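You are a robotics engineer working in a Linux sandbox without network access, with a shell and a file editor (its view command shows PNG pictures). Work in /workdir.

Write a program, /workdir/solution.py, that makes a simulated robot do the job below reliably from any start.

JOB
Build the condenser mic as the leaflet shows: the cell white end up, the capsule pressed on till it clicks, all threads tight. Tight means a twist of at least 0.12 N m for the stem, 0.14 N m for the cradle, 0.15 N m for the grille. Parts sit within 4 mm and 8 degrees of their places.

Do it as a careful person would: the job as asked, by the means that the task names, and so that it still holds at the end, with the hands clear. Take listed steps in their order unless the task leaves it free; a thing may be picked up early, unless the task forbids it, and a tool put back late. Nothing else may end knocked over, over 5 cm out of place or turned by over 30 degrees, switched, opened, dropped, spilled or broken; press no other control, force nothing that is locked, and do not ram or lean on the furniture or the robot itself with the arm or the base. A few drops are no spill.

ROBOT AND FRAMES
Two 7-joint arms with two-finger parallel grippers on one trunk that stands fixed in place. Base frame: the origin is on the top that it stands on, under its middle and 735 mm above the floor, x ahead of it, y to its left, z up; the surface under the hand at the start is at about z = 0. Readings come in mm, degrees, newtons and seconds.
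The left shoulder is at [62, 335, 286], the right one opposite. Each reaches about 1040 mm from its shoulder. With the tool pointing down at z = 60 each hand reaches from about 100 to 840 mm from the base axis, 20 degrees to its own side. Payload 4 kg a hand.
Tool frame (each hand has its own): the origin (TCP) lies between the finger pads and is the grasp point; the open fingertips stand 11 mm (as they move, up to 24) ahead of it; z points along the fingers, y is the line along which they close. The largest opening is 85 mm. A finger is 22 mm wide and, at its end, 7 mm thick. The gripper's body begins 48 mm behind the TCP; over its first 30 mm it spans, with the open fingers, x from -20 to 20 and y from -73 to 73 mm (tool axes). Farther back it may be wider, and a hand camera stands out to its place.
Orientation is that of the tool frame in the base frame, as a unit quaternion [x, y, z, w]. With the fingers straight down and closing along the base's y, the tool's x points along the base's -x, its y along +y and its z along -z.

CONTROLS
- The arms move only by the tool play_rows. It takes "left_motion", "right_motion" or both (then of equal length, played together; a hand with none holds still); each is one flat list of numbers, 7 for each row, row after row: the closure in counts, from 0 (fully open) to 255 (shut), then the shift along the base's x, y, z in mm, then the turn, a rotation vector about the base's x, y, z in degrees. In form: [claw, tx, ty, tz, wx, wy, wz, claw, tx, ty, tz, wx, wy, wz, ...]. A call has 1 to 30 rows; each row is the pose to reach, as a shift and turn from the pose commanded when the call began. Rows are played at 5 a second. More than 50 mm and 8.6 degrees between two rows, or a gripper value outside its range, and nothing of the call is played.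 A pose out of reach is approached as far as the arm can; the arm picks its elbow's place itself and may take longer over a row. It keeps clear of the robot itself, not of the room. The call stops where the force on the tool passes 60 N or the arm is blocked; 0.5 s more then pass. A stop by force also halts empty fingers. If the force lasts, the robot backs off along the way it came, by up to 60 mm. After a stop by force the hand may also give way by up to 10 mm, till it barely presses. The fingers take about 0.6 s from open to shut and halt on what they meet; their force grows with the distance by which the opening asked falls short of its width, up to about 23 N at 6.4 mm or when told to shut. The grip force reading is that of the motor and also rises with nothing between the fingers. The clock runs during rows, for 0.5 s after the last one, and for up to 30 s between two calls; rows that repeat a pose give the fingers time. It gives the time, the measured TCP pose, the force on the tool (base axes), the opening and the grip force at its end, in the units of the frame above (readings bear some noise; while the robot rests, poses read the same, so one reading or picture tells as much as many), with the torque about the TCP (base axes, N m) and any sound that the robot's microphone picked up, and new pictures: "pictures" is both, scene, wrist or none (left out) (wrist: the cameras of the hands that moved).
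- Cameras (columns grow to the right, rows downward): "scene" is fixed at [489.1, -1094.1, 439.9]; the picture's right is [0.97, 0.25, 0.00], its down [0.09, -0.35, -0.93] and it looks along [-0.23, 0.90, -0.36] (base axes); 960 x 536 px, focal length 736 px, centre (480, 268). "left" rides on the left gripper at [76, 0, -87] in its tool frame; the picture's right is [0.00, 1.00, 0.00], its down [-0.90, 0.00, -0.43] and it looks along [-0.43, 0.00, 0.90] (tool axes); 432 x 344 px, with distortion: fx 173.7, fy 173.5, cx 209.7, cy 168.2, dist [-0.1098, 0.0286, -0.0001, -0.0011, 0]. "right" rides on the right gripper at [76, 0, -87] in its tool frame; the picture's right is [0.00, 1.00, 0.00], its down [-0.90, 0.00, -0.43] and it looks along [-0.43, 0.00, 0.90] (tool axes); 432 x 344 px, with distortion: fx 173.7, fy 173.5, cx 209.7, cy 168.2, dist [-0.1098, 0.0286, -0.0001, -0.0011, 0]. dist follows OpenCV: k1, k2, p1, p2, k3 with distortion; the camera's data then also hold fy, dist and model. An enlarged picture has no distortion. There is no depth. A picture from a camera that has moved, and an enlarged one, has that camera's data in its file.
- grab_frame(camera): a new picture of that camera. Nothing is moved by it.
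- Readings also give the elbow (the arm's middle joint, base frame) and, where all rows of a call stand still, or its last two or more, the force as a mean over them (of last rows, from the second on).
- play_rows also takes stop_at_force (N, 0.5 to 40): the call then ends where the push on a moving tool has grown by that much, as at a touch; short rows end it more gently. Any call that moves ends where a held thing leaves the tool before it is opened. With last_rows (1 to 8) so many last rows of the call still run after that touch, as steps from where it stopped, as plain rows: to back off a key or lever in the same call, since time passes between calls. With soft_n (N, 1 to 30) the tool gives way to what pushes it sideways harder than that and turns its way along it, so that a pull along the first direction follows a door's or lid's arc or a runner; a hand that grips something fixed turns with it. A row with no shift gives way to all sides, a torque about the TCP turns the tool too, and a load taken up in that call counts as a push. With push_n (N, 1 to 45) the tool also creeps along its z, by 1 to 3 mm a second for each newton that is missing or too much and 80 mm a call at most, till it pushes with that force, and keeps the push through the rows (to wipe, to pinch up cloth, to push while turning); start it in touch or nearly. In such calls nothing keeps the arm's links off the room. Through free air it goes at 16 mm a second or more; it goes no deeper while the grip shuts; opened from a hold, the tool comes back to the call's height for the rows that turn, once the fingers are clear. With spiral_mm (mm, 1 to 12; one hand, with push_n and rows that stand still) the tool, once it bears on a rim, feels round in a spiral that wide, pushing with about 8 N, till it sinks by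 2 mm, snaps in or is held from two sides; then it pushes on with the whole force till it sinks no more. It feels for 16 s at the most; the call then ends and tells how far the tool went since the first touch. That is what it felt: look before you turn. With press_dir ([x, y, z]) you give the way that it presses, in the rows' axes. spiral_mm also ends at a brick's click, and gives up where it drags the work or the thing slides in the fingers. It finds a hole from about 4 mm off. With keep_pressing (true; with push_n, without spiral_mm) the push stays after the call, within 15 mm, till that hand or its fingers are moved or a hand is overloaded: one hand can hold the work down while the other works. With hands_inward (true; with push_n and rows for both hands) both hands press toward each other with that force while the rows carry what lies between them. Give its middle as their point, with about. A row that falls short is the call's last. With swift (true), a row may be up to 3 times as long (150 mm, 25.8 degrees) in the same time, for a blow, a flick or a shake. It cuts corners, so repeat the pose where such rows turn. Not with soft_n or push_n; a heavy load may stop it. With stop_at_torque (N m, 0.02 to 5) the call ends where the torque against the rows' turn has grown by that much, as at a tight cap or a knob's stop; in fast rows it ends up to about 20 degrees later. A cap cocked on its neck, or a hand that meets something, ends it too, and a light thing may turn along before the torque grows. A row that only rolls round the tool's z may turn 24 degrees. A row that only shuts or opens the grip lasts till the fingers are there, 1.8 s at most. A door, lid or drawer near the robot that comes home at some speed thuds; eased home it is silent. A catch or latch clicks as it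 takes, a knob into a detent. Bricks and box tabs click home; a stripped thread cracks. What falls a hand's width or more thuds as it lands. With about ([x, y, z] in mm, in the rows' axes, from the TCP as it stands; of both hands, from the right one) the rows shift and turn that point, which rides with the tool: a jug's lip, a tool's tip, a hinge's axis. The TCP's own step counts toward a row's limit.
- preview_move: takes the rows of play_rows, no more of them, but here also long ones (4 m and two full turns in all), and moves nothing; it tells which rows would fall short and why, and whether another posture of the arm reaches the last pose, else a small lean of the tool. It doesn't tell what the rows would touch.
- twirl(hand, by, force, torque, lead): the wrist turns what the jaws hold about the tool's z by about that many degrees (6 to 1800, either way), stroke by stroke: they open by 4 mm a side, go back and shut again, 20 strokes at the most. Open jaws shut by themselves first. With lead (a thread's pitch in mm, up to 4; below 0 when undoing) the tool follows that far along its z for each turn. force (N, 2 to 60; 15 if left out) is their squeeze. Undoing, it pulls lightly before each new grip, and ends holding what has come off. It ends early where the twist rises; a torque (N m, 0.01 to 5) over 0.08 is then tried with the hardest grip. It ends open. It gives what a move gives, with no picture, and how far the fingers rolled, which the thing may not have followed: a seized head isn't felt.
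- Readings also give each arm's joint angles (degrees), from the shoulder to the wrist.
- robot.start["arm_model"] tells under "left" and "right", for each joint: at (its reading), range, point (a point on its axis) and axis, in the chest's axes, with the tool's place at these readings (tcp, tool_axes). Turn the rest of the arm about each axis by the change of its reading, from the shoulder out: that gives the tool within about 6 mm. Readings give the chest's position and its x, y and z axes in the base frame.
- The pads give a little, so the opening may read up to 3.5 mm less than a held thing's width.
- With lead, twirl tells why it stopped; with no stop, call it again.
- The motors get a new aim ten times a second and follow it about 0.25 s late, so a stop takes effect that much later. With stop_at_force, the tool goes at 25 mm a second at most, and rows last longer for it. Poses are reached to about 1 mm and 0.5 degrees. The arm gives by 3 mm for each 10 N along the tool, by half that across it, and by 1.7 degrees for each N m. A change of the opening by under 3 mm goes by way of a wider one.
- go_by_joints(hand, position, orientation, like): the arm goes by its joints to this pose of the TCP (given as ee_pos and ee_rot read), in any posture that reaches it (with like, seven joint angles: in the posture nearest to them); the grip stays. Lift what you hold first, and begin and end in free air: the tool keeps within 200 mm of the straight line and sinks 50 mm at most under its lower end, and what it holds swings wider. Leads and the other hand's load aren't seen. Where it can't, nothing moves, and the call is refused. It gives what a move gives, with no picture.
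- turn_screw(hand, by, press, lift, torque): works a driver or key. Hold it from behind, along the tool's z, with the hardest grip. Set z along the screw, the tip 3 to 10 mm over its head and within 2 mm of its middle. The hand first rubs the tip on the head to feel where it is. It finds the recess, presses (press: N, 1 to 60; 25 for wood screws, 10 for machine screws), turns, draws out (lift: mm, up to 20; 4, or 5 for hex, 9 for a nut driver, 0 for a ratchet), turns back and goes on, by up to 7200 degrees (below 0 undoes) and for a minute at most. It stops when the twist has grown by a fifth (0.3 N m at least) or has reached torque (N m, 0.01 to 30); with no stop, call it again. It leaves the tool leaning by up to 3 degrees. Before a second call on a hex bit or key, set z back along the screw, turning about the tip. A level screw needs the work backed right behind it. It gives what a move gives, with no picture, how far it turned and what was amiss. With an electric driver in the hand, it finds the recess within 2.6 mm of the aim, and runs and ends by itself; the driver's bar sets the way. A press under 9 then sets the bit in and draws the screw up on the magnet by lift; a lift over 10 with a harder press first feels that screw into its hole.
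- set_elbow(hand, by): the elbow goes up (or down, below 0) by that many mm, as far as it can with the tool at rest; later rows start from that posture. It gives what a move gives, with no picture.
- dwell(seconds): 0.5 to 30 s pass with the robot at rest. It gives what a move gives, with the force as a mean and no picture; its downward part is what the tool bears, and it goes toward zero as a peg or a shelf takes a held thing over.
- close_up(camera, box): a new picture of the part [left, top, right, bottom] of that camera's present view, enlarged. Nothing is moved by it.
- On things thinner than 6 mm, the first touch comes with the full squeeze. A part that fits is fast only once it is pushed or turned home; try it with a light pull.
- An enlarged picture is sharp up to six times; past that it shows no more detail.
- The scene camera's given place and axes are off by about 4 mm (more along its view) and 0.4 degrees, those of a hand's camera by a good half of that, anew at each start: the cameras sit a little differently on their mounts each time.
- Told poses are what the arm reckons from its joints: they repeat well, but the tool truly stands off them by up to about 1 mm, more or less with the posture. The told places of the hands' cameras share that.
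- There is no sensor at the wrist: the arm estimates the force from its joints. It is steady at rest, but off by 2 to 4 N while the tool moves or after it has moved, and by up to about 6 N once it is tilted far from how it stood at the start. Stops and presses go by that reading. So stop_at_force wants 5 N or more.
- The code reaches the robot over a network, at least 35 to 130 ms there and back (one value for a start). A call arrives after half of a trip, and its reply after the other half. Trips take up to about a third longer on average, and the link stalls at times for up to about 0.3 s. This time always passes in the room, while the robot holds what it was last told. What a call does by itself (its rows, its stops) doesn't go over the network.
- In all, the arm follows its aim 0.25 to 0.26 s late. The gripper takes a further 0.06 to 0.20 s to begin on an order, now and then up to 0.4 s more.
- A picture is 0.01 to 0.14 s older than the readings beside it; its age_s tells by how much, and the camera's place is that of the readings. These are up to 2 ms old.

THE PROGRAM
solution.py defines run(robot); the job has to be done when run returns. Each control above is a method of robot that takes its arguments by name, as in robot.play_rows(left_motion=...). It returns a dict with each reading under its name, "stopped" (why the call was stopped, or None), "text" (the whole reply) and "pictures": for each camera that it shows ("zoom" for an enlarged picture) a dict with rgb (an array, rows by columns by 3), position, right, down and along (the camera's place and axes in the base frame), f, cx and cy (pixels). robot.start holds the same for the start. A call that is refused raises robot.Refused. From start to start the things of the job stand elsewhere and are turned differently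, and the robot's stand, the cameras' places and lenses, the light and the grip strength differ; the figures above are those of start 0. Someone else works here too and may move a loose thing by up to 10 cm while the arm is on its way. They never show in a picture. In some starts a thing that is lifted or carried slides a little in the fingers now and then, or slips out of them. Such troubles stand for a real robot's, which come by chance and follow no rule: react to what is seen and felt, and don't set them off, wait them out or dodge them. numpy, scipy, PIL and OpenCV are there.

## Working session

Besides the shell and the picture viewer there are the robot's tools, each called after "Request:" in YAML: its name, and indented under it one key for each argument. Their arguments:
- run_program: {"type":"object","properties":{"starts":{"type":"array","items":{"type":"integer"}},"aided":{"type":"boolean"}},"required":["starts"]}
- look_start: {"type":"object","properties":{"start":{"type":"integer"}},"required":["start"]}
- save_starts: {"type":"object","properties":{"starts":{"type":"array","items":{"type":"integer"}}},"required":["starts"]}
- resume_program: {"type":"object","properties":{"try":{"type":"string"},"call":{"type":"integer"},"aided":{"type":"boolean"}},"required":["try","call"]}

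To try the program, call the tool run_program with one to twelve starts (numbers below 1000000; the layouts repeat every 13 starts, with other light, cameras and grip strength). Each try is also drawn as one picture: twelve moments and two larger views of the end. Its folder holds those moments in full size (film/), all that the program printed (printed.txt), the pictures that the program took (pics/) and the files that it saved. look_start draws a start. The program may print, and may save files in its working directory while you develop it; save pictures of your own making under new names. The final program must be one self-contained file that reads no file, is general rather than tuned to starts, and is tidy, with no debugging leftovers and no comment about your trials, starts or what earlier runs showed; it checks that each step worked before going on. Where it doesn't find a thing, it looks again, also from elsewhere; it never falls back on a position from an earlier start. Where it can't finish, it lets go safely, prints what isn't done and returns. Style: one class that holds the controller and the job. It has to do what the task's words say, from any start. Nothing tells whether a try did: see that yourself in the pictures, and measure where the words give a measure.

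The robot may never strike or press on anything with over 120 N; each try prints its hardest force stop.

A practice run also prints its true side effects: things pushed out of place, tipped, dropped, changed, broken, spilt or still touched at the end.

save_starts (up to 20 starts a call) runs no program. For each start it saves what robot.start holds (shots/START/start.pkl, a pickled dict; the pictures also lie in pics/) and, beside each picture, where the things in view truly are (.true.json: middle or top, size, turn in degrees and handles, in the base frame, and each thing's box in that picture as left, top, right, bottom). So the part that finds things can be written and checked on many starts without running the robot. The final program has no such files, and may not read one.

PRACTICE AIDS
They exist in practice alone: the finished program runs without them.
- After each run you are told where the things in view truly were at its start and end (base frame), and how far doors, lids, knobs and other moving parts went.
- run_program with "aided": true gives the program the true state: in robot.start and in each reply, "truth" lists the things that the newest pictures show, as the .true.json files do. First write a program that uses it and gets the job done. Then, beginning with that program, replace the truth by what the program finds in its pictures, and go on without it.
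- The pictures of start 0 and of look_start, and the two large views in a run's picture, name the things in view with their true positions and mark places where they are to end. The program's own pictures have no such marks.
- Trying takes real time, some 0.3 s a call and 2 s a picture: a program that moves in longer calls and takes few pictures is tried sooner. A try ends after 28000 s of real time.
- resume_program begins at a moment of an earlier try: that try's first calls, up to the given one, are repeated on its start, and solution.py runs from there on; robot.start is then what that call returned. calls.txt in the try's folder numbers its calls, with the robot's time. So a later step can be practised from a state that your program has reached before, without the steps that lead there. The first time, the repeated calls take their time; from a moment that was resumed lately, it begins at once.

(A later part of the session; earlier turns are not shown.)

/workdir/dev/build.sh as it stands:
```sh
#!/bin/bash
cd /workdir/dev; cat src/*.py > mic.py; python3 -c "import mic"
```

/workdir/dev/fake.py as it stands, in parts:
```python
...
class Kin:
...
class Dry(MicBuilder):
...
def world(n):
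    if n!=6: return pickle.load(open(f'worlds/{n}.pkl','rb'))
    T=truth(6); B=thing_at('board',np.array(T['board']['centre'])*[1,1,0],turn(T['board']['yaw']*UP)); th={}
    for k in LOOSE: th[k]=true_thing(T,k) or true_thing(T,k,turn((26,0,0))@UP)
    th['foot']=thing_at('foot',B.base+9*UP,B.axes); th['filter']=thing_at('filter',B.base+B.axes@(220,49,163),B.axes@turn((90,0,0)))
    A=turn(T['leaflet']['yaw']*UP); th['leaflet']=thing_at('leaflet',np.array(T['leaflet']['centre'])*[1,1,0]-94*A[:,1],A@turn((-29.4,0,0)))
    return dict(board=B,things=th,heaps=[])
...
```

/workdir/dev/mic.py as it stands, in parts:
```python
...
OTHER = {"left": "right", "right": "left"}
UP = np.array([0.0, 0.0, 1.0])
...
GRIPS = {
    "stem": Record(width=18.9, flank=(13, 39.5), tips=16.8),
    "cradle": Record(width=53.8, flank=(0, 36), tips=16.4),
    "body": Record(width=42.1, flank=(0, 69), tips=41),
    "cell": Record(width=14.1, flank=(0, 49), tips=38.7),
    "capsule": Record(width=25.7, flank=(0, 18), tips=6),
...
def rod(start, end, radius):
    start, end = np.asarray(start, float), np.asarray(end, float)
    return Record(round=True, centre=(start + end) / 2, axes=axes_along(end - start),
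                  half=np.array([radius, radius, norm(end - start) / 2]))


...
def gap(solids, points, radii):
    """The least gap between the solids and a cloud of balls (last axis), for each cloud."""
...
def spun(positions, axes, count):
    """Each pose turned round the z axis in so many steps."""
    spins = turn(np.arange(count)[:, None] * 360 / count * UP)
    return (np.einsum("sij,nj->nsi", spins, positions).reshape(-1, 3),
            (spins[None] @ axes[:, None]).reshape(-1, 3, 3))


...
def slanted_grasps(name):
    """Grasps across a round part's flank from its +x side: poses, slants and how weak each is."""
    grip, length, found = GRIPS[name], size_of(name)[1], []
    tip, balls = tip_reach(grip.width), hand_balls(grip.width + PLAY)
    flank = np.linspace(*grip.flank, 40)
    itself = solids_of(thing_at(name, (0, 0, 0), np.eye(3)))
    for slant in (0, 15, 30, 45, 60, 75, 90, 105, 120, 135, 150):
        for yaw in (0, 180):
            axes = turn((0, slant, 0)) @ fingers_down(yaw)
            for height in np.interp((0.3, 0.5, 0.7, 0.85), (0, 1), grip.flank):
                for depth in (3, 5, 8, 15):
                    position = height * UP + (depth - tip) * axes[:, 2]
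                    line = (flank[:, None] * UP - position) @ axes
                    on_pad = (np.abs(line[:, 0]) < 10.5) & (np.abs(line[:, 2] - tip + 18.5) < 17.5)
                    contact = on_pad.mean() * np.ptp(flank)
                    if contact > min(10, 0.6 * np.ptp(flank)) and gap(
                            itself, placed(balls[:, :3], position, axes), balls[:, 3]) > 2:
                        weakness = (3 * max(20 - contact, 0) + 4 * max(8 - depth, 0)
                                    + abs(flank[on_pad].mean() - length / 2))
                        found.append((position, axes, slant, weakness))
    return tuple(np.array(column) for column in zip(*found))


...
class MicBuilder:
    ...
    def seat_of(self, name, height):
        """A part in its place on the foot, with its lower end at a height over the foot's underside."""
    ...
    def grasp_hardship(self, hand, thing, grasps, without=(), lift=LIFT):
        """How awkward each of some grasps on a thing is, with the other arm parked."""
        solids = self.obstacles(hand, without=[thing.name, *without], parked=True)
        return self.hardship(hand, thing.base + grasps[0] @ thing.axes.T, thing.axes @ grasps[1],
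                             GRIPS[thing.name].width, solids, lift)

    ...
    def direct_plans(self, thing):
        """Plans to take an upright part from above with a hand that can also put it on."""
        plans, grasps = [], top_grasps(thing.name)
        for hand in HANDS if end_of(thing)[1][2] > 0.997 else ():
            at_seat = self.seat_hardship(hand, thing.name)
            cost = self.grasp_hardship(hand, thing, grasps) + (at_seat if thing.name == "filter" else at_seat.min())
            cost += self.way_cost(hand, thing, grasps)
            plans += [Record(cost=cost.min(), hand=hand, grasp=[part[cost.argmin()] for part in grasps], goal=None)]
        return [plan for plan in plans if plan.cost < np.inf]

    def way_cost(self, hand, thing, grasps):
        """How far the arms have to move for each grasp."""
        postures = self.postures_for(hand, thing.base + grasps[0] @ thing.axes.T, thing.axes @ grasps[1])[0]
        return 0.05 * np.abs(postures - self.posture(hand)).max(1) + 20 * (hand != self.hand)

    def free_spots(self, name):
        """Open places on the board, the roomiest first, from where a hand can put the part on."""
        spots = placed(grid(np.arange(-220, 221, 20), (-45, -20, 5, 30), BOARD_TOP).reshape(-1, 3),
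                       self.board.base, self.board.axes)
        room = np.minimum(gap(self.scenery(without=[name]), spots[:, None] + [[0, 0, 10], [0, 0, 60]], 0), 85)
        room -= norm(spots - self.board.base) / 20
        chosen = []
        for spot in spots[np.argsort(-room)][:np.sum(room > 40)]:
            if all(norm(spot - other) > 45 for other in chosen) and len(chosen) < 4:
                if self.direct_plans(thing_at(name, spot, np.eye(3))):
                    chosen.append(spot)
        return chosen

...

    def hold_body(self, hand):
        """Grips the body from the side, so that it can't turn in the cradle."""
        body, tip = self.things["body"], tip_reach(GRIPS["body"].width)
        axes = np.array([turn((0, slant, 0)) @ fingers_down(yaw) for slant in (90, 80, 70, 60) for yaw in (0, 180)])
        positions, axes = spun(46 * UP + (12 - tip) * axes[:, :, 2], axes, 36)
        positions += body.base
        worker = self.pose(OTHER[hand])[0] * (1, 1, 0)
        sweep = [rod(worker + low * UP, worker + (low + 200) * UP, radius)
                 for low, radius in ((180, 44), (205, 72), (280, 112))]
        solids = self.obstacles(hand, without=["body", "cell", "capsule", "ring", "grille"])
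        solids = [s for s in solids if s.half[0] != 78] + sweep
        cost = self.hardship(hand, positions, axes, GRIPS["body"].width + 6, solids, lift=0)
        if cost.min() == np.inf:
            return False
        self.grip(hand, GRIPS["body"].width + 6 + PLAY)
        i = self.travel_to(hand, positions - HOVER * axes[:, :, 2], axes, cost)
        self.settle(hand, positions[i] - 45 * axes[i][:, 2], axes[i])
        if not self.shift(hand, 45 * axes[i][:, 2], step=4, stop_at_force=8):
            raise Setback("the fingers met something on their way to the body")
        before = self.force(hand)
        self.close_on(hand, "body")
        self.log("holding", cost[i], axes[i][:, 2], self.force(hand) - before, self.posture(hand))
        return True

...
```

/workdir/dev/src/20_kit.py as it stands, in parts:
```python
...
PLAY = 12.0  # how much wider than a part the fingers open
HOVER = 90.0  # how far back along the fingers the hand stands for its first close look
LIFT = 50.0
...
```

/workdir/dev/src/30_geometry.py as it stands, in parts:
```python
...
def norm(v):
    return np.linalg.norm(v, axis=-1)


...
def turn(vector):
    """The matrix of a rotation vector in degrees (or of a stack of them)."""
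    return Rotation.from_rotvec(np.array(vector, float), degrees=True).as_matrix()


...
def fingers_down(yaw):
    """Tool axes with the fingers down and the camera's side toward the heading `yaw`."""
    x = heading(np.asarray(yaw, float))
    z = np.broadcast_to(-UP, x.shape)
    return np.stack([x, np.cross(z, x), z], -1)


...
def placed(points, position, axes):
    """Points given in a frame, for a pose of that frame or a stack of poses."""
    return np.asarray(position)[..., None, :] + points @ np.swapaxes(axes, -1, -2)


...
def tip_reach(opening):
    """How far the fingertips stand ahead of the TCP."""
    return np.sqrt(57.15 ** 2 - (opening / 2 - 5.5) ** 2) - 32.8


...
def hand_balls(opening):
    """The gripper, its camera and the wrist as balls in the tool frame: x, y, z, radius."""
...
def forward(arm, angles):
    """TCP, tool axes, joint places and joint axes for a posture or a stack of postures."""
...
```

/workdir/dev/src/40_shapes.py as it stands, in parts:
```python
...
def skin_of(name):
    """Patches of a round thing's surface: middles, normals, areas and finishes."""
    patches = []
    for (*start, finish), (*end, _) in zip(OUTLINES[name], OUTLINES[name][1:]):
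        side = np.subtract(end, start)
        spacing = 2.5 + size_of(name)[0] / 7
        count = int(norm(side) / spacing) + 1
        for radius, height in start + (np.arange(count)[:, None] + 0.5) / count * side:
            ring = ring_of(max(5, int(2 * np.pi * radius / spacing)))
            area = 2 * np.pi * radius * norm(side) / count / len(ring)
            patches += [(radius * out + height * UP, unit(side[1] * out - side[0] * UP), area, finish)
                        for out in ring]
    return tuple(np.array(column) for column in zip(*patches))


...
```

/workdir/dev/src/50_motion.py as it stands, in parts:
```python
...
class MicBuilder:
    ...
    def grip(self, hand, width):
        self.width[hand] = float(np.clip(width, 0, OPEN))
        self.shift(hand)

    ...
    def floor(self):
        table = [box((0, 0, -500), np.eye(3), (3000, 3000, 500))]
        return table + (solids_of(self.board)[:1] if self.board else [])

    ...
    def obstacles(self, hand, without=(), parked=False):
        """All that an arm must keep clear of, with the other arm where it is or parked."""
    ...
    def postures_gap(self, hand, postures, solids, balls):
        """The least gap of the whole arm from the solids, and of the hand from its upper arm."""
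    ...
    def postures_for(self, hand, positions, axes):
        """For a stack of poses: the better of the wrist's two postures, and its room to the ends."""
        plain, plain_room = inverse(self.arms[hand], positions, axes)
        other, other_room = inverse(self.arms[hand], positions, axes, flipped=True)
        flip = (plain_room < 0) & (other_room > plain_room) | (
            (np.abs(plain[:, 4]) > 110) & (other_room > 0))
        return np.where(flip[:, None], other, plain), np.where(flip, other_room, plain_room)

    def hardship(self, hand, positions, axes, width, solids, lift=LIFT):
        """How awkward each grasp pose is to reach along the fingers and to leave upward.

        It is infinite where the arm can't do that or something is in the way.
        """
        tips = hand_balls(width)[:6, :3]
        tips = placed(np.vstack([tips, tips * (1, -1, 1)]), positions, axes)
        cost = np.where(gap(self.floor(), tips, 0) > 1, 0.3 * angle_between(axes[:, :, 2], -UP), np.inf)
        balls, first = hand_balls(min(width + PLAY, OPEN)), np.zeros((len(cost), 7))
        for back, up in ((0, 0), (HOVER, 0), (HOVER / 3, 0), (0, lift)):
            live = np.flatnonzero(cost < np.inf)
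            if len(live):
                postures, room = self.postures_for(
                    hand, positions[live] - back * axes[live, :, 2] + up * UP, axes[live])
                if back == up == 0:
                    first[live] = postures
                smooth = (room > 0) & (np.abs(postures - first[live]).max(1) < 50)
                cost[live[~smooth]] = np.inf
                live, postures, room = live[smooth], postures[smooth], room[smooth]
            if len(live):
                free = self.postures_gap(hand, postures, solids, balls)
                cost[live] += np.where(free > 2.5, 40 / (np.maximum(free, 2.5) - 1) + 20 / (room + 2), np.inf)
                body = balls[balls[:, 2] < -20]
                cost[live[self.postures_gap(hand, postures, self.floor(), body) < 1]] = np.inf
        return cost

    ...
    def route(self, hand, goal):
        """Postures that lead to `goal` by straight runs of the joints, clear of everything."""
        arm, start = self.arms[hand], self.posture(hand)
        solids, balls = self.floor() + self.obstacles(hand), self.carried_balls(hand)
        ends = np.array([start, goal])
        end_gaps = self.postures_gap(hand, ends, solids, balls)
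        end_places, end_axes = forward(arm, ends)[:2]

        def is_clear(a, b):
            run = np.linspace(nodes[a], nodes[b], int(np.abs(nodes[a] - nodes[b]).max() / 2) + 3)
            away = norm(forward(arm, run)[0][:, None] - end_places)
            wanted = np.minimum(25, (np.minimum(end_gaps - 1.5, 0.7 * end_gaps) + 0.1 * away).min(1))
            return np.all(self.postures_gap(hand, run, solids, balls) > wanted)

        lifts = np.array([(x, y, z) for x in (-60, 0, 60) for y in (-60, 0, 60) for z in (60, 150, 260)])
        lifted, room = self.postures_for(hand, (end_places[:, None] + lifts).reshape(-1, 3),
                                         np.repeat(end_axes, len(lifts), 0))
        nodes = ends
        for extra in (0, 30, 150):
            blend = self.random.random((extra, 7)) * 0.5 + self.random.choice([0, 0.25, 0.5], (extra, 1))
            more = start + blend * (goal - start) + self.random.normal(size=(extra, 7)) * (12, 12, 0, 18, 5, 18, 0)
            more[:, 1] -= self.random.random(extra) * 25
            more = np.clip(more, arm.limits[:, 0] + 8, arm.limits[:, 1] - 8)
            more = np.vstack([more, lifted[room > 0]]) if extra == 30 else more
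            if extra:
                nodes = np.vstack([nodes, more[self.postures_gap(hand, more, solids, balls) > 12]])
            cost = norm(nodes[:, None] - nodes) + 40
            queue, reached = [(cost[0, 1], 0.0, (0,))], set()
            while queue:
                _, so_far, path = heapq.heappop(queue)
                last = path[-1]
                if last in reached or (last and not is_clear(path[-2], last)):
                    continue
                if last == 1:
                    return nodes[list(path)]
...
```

View /workdir/pics/top.png

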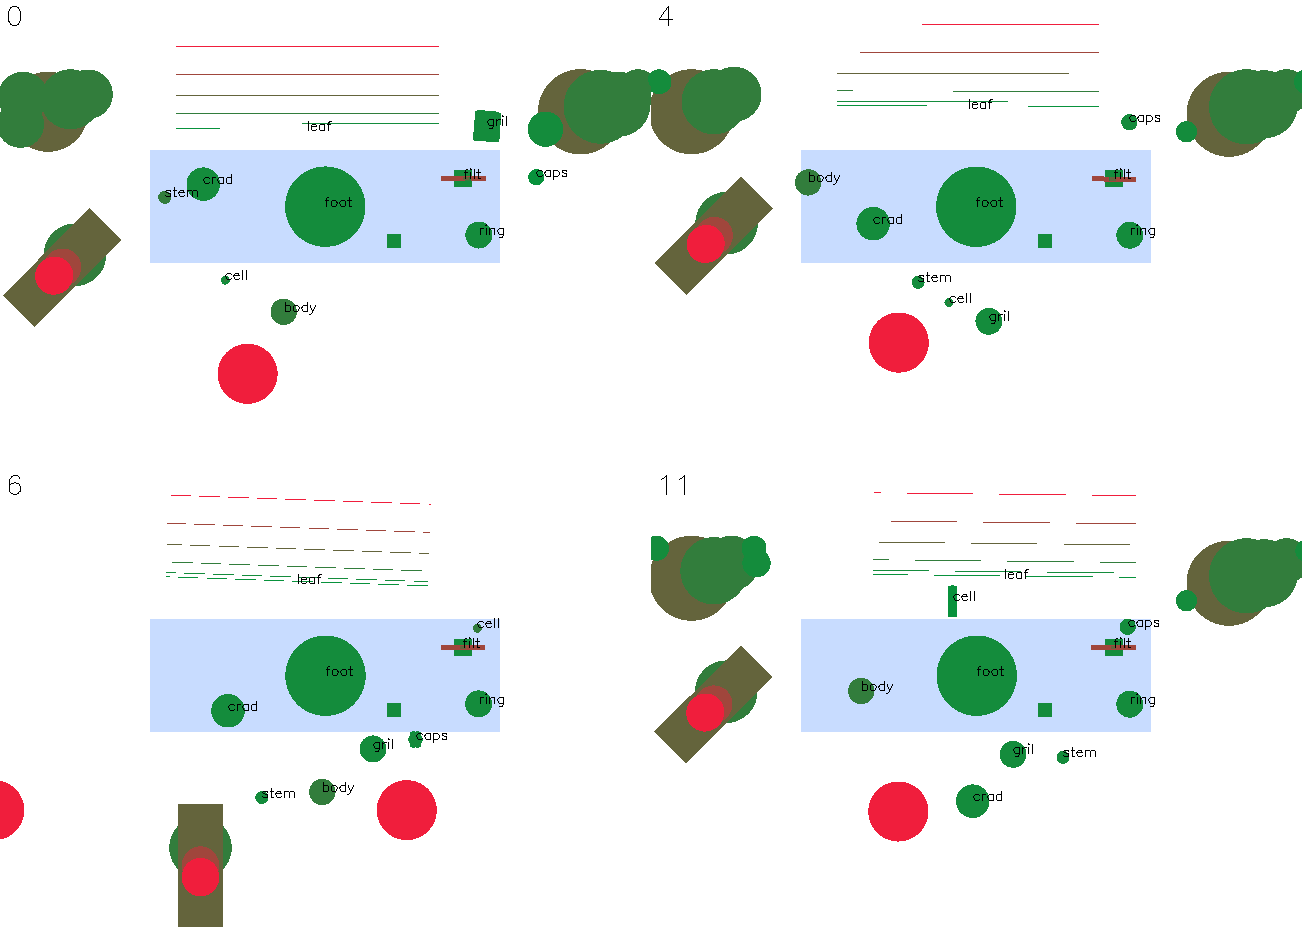

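```bash
cd /workdir/dev; export OMP_NUM_THREADS=1 OPENBLAS_NUM_THREADS=1; cat > ed.py <<'E'
def sub(f,a,b):
    import glob
    f=glob.glob(f'/workdir/dev/src/{f}*')[0] if f[0].isdigit() else f
    s=open(f).read(); assert s.count(a)==1,(f,a,s.count(a)); open(f,'w').write(s.replace(a,b))
def between(f,a,b,new):
    import glob
    f=glob.glob(f'/workdir/dev/src/{f}*')[0] if f[0].isdigit() else f
    s=open(f).read(); i=s.index(a); j=s.index(b,i+1) if b else len(s); open(f,'w').write(s[:i]+new+s[j:])
E
python3 - <<'E'
from ed import *
sub('20','HOVER = 90.0','HOVER = 65.0')
sub('fake.py',"turn((26,0,0))@UP","B.axes@turn((26,0,0))@UP")
between('48','    for slant in (0, 15','    return tuple','''    for slant, yaw, share, depth in itertools.product(
            range(0, 166, 15), (0, 180), (0.3, 0.5, 0.7, 0.85), (-2.5, 0, 2.5, 5, 9, 15)):
        axes = turn((0, slant, 0)) @ fingers_down(yaw)
        position = np.interp(share, (0, 1), grip.flank) * UP + (depth - tip) * axes[:, 2]
        line = (flank[:, None] * UP - position) @ axes
        on_pad = (np.abs(line[:, 0]) < 10.8) & (np.abs(line[:, 2] - tip + 18.5) < 18.3)
        contact = on_pad.mean() * np.ptp(flank)
        if contact > min(9.5, 0.55 * np.ptp(flank)) and gap(
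                itself, placed(balls[:, :3], position, axes), balls[:, 3]) > 2:
            weakness = (2 * max(20 - contact, 0) + 2 * max(8 - depth, 0)
                        + abs(flank[on_pad].mean() - length / 2))
            found.append((position, axes, slant, weakness))
''')
sub('50','''                if back == up == 0:
                    first[live] = postures
''','''                if back == up == 0:
                    first[live] = postures
                    cost[live] += 0.2 * np.maximum(np.abs(postures[:, 4]) - 60, 0) + 15 * (postures[:, 5] < 0)
''')
between('50','        lifts = np.array','            cost = norm(nodes','''        nodes = ends
        for extra in (0, 40, 120, 300):
            share = self.random.choice([0, 0, 0.5, 1, 1], (extra, 1))
            more = start + share * (goal - start)
            more += self.random.random((extra, 1)) * (
                self.random.normal(size=(extra, 7)) * (20, 25, 0, 30, 25, 25, 10) - (0, 40, 0, 20, 0, 0, 0))
            more = np.clip(more, arm.limits[:, 0] + 8, arm.limits[:, 1] - 8)
            if extra:
                nodes = np.vstack([nodes, more[self.postures_gap(hand, more, solids, balls) > 12]])
''')
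sub('50','''        end_places, end_axes = forward(arm, ends)[:2]

        def is_clear(a, b):
            run = np.linspace(nodes[a], nodes[b], int(np.abs(nodes[a] - nodes[b]).max() / 2) + 3)
            away = norm(forward(arm, run)[0][:, None] - end_places)
            wanted = np.minimum(25, (np.minimum(end_gaps - 1.5, 0.7 * end_gaps) + 0.1 * away).min(1))
            return np.all(self.postures_gap(hand, run, solids, balls) > wanted)
''','''        end_places = forward(arm, ends)[0]

        @functools.cache
        def is_clear(a, b):
            run = np.linspace(nodes[a], nodes[b], int(np.abs(nodes[a] - nodes[b]).max() / 2) + 3)
            away = norm(forward(arm, run)[0][:, None] - end_places)
            wanted = np.minimum(25, (np.minimum(end_gaps - 1.5, 0.7 * end_gaps) + 0.1 * away).min(1))
            return all(np.all(self.postures_gap(hand, run[::skip], solids, balls) > wanted[::skip])
                       for skip in (6, 1))
''')
sub('70','''            if all(norm(spot - other) > 45 for other in chosen) and len(chosen) < 4:''','''            if all(norm(spot - other) > 65 for other in chosen) and len(chosen) < 5:''')
sub('70','''            cost += self.way_cost(hand, thing, grasps)
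''','''            cost += self.way_cost(hand, thing, grasps)
            if thing.name == "grille":
                cost += min(self.body_holds(OTHER[hand])[2].min(), 200)
''')
between('80','    def hold_body','        self.grip(hand, GRIPS["body"]','''    def body_holds(self, hand):
        """Poses in which a hand holds the body from the side, clear of the other's turns, and their hardship."""
        body, tip = self.things["body"], tip_reach(GRIPS["body"].width)
        axes = np.array([turn((0, slant, 0)) @ fingers_down(yaw) for slant in (90, 80, 70, 60) for yaw in (0, 180)])
        positions, axes = spun(46 * UP + (12 - tip) * axes[:, :, 2], axes, 36)
        positions += body.base
        solids = self.obstacles(hand, without=["body", "cell", "capsule", "ring", "grille"], parked=True)
        solids += [rod(body.base + low * UP, body.base + (low + 200) * UP, radius)
                   for low, radius in ((102, 42), (122, 68), (205, 110))]
        return positions, axes, self.hardship(hand, positions, axes, GRIPS["body"].width + 6, solids, lift=0)

    def hold_body(self, hand):
        """Grips the body from the side, so that it can't turn in the cradle."""
        positions, axes, cost = self.body_holds(hand)
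        if cost.min() == np.inf:
            return False
''')
E
./build.sh; (timeout 550 python3 fake.py 0 1 2 3 4 5 > o1.txt 2>&1 & timeout 550 python3 fake.py 6 7 8 9 10 11 12 > o2.txt 2>&1; wait); cat o1.txt o2.txt | grep -v -E "(stem|cradle|body|cell|capsule|ring|filter) .*tilt [012] slant 9?0  t" | uniq
```

```text
== 0 rrr
  body    right cost 44 tilt 30 slant 30 ('-> ', array([-160.,    5.,    9.]), array([0., 0., 1.])) t=8.3
  grille  right cost 79 tilt 29 slant 60 ('-> ', array([180., -45.,   9.]), array([0., 0., 1.])) t=3.4
  grille  right cost 71 tilt 0 slant 0  t=0.3
   route [[ 64.  -5.   0.  35.   0.  15. 100.]
 [101.  63.   0.  93.  85.  81.  24.]] [[ 210.   25. 1196.]
 [ 264. -216.  137.]] [124.71  10.85]
      159.72329859441902 [996.18 426.75   9.  ] [3000  500 3000]
      10.847538612758953 [ 326.23 -210.26  277.08] [78 75 98]
   SETBACK no clear way for the left arm
  done 7 moves 45 34s
== 1 rrr
  body    left  cost 24 tilt 15 slant 15 ('-> ', array([-160.,    5.,    9.]), array([0., 0., 1.])) t=8.3
  grille  right cost 27 tilt 15 slant 15 ('-> ', array([-160.,    5.,    9.]), array([0., 0., 1.])) t=12.8
  grille  right cost 71 tilt 0 slant 0  t=0.4
   route [[ 63.  -5.   0.  35.   0.  15. -78.]
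 [101.  63.   0.  93.  85.  81.  24.]] [[ 210.   26. 1196.]
 [ 266. -216.  137.]] [124.75  10.82]
      159.25293765254185 [995.92 429.24   9.  ] [3000  500 3000]
      10.821507212583576 [ 327.43 -209.79  277.08] [78 75 98]
   SETBACK no clear way for the left arm
  done 7 moves 48 35s
== 2 rrr
  stem    right cost 39 tilt 30 slant 30 ('-> ', array([-140.,   30.,    9.]), array([0., 0., 1.])) t=6.8
  cell    left  cost 44 tilt 30 slant 30 ('-> ', array([-220.,  -45.,    9.]), array([0., 0., 1.])) t=5.9
  grille  right cost 70 tilt 0 slant 0  t=0.2
   route [[ 64.  -5.   0.  35.   0.  15. -78.]
 [101.  63.   0.  93.  85.  81.  24.]] [[ 210.   26. 1196.]
 [ 265. -215.  137.]] [124.74  10.84]
      161.17843988314132 [997.1  427.82   9.  ] [3000  500 3000]
      10.841146577873978 [ 326.69 -209.06  277.08] [78 75 98]
   SETBACK no clear way for the left arm
  done 7 moves 43 30s
== 3 rrr
  stem    right cost 45 tilt 25 slant 90 ('-> ', array([-136.,    5.,   19.]), array([-0.7,  0.7,  0. ])) t=5.3
  stem    right cost 132 tilt 30 slant 60 ('-> ', array([-160.,    5.,    9.]), array([0., 0., 1.])) t=0.5
  grille  right cost 43 tilt 31 slant 45 ('-> ', array([-160.,    5.,    9.]), array([0., 0., 1.])) t=6.9
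  grille  left  cost 71 tilt 0 slant 0  t=0.3
   holding 40.41599120006044 [-0.17  0.97 -0.17] [0. 0. 0.] [-32.35  60.53  -0.   114.81 -47.14  83.15  -3.46]
  done 8 moves 55 17s
== 4 rrr
  stem    right cost 53 tilt 30 slant 30 ('-> ', array([120.,  30.,   9.]), array([0., 0., 1.])) t=3.6
  cell    left  cost 39 tilt 15 slant 15 ('-> ', array([-220.,   30.,    9.]), array([0., 0., 1.])) t=5.8
   SETBACK no hand can take the capsule where it is
  done 4 moves 27 35s
== 5 rrr
  cradle  right cost 51 tilt 27 slant 45 ('-> ', array([140.,   5.,   9.]), array([0., 0., 1.])) t=5.4
  cell    right cost 29 tilt 15 slant 15 ('-> ', array([-220.,   30.,    9.]), array([0., 0., 1.])) t=8.2
  capsule right cost 54 tilt 45 slant 45 ('-> ', array([-160.,    5.,    9.]), array([0., 0., 1.])) t=2.5
  grille  right cost 71 tilt 0 slant 0  t=0.3
   route [[ 64.  -5.   0.  35.   0.  15. 100.]
 [101.  63.   0.  93.  85.  81.  24.]] [[ 210.   25. 1196.]
 [ 264. -216.  137.]] [124.74  10.87]
      158.60482688926356 [994.72 428.57   9.  ] [3000  500 3000]
      10.871083456992526 [ 326.02 -209.83  277.08] [78 75 98]
   SETBACK no clear way for the left arm
  done 7 moves 41 34s
== 6 rrr
  cell    right cost 58 tilt 30 slant 30 ('-> ', array([-160.,    5.,    9.]), array([0., 0., 1.])) t=6.1
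  capsule left  cost 99 tilt 4 slant 30 ('-> ', array([-220.,  -45.,    9.]), array([0., 0., 1.])) t=1.3
   SETBACK no hand can take the ring where it is
  done 5 moves 42 24s
== 7 lll
  grille  left  cost 39 tilt 15 slant 15 ('-> ', array([180., -45.,   9.]), array([0., 0., 1.])) t=12.3
  grille  left  cost 62 tilt 0 slant 0  t=0.4
   holding 50.171991678286744 [-0.63  0.75 -0.17] [0. 0. 0.] [ 20.64  60.56  -0.   114.43 -69.87  81.69  -4.8 ]
  done 8 moves 50 38s
== 8 rrr
  cell    left  cost 27 tilt 4 slant 90 ('-> ', array([-178.,  -13.,   16.]), array([1., 0., 0.])) t=2.3
  cell    left  cost 92 tilt 15 slant 75 ('-> ', array([-220.,  -45.,    9.]), array([0., 0., 1.])) t=1.0
  capsule right cost 75 tilt 30 slant 30 ('-> ', array([-160.,    5.,    9.]), array([0., 0., 1.])) t=1.3
  grille  right cost 85 tilt 0 slant 0  t=0.2
   route [[ 64.  -5.   0.  35.   0.  15. -79.]
 [101.  63.   0.  93.  85.  81.  24.]] [[ 209.   25. 1196.]
 [ 264. -217.  137.]] [124.74  10.83]
      157.78330909063595 [994.18 427.78   9.  ] [3000  500 3000]
      10.8257464302946 [ 325.51 -210.48  277.08] [78 75 98]
   SETBACK no clear way for the left arm
  done 7 moves 52 24s
== 9 rrr
  grille  left  cost 74 tilt 0 slant 0  t=0.2
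   holding 40.415344912034314 [-0.17  0.97 -0.17] [0. 0. 0.] [-32.36  60.5   -0.   114.88 -47.13  83.12  -3.43]
  done 8 moves 41 3s
== 10 rrr
  cradle  right cost 35 tilt 15 slant 15 ('-> ', array([-140.,   30.,    9.]), array([0., 0., 1.])) t=5.7
  grille  right cost 68 tilt 0 slant 0  t=0.3
   route [[ 64.  -5.   0.  35.   0.  15.  11.]
 [101.  63.   0.  93.  85.  81.  24.]] [[ 209.   25. 1196.]
 [ 263. -216.  137.]] [124.72  10.84]
      156.6192748909566 [992.43 429.46   9.  ] [3000  500 3000]
      10.837240861391486 [ 324.92 -209.81  277.08] [78 75 98]
   SETBACK no clear way for the left arm
  done 7 moves 37 18s
== 11 rrr
  cradle  right cost 50 tilt 30 slant 30 ('-> ', array([-120.,   30.,    9.]), array([0., 0., 1.])) t=3.5
  cell    left  cost 33 tilt 2 slant 90 ('-> ', array([-178.,  -13.,   16.]), array([1., 0., 0.])) t=1.8
  cell    left  cost 87 tilt 30 slant 60 ('-> ', array([-220.,  -45.,    9.]), array([0., 0., 1.])) t=1.2
   SETBACK no hand can take the capsule where it is
  done 4 moves 33 46s
== 12 rrr
  stem    right cost 140 tilt 33 slant 75 ('-> ', array([180., -20.,   9.]), array([0., 0., 1.])) t=0.8
  grille  right cost 72 tilt 0 slant 0  t=0.3
   route [[ 64.  -5.   0.  35.   0.  15.  11.]
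 [101.  63.   0.  93.  85.  81.  24.]] [[ 210.   26. 1196.]
 [ 264. -216.  137.]] [124.74  10.84]
      157.32464111572665 [992.71 430.85   9.  ] [3000  500 3000]
      10.842613190585631 [ 325.66 -209.39  277.08] [78 75 98]
   SETBACK no clear way for the left arm
  done 7 moves 49 22s
```

```bash
cd /workdir/dev; export OMP_NUM_THREADS=1 OPENBLAS_NUM_THREADS=1; cat > dbg.py <<'E'
from fake import *
for n in (4,11):
    r=Kin(n); m=Dry(r); r.m=m; W=world(n); m.board=W['board']; m.things=W['things']; m.heaps=W['heaps']; m.hand='right'
    for k in ('stem','cradle','body','cell'): m.things[k]=m.seat_of(k,STEPS[k].ends); m.put_on.append(k)
    T=m.things['capsule']; p,a,sl,w=slanted_grasps('capsule'); P,A=spun(p,a,24); sl=np.repeat(sl,24)
    P=T.base+P@T.axes.T; A=T.axes@A; h='right'; so=m.obstacles(h,['capsule'],True)
    tips=hand_balls(25.7)[:6,:3]; tips=placed(np.vstack([tips,tips*(1,-1,1)]),P,A); fl=gap(m.floor(),tips,0)>1
    q,room=m.postures_for(h,P,A); q2,room2=m.postures_for(h,P-65*A[:,:,2],A); free=m.postures_gap(h,q,so,hand_balls(37.7)); H=m.grasp_hardship(h,T,spun(p,a,24))
    for s in np.unique(sl):
        k=sl==s; ok=k&fl&(room>0)
        print(n,s,k.sum(),'floor',(k&fl).sum(),'reach',ok.sum(),'hover',(ok&(room2>0)).sum(),'bestfree',free[ok].max(initial=-99).round(1),'free',(ok&(free>2.5)).sum(),'all',np.isfinite(H[k]).sum())
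    print([ (np.round((s.centre-m.board.base)@m.board.axes),np.round(s.half)) for s in m.heaps if ((s.centre-m.board.base)@m.board.axes)[0]>0])
E
python3 dbg.py
```

```text
4 0 720 floor 720 reach 0 hover 0 bestfree -99.0 free 0 all 0
4 15 720 floor 720 reach 0 hover 0 bestfree -99.0 free 0 all 0
4 30 672 floor 672 reach 0 hover 0 bestfree -99.0 free 0 all 0
4 45 672 floor 672 reach 0 hover 0 bestfree -99.0 free 0 all 0
4 60 768 floor 576 reach 0 hover 0 bestfree -99.0 free 0 all 0
4 75 816 floor 480 reach 100 hover 80 bestfree -1.6 free 0 all 0
4 90 768 floor 192 reach 80 hover 64 bestfree -13.5 free 0 all 0
4 105 864 floor 144 reach 78 hover 60 bestfree -9.6 free 0 all 0
4 120 864 floor 144 reach 90 hover 72 bestfree -5.2 free 0 all 0
4 135 864 floor 96 reach 74 hover 56 bestfree -2.4 free 0 all 0
4 150 864 floor 288 reach 252 hover 252 bestfree 3.1 free 2 all 0
4 165 912 floor 432 reach 378 hover 378 bestfree 22.1 free 140 all 104
[(array([404., 148.,  54.]), array([68., 68., 54.])), (array([432., 160.,  48.]), array([60., 60., 48.])), (array([460., 164.,  44.]), array([54., 54., 44.])), (array([496., 184.,  29.]), array([36., 36., 29.])), (array([528., 200.,  16.]), array([20., 20., 16.])), (array([336., 120.,  14.]), array([17., 17., 14.]))]
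11 0 720 floor 528 reach 440 hover 440 bestfree -22.8 free 0 all 0
11 15 720 floor 384 reach 340 hover 336 bestfree -3.0 free 0 all 0
11 30 672 floor 192 reach 160 hover 160 bestfree 2.5 free 0 all 0
11 45 672 floor 96 reach 72 hover 56 bestfree -7.8 free 0 all 0
11 60 768 floor 192 reach 108 hover 96 bestfree -7.6 free 0 all 0
11 75 816 floor 288 reach 148 hover 120 bestfree -3.2 free 0 all 0
11 90 768 floor 388 reach 156 hover 148 bestfree -8.7 free 0 all 0
11 105 864 floor 578 reach 146 hover 146 bestfree -12.6 free 0 all 0
11 120 864 floor 768 reach 0 hover 0 bestfree -99.0 free 0 all 0
11 135 864 floor 864 reach 0 hover 0 bestfree -99.0 free 0 all 0
11 150 864 floor 864 reach 0 hover 0 bestfree -99.0 free 0 all 0
11 165 912 floor 912 reach 0 hover 0 bestfree -99.0 free 0 all 0
[(array([404., 148.,  54.]), array([68., 68., 54.])), (array([432., 160.,  48.]), array([60., 60., 48.])), (array([460., 164.,  44.]), array([54., 54., 44.])), (array([496., 184.,  29.]), array([36., 36., 29.])), (array([528., 200.,  14.]), array([18., 18., 14.])), (array([336., 120.,  14.]), array([17., 17., 14.]))]
```

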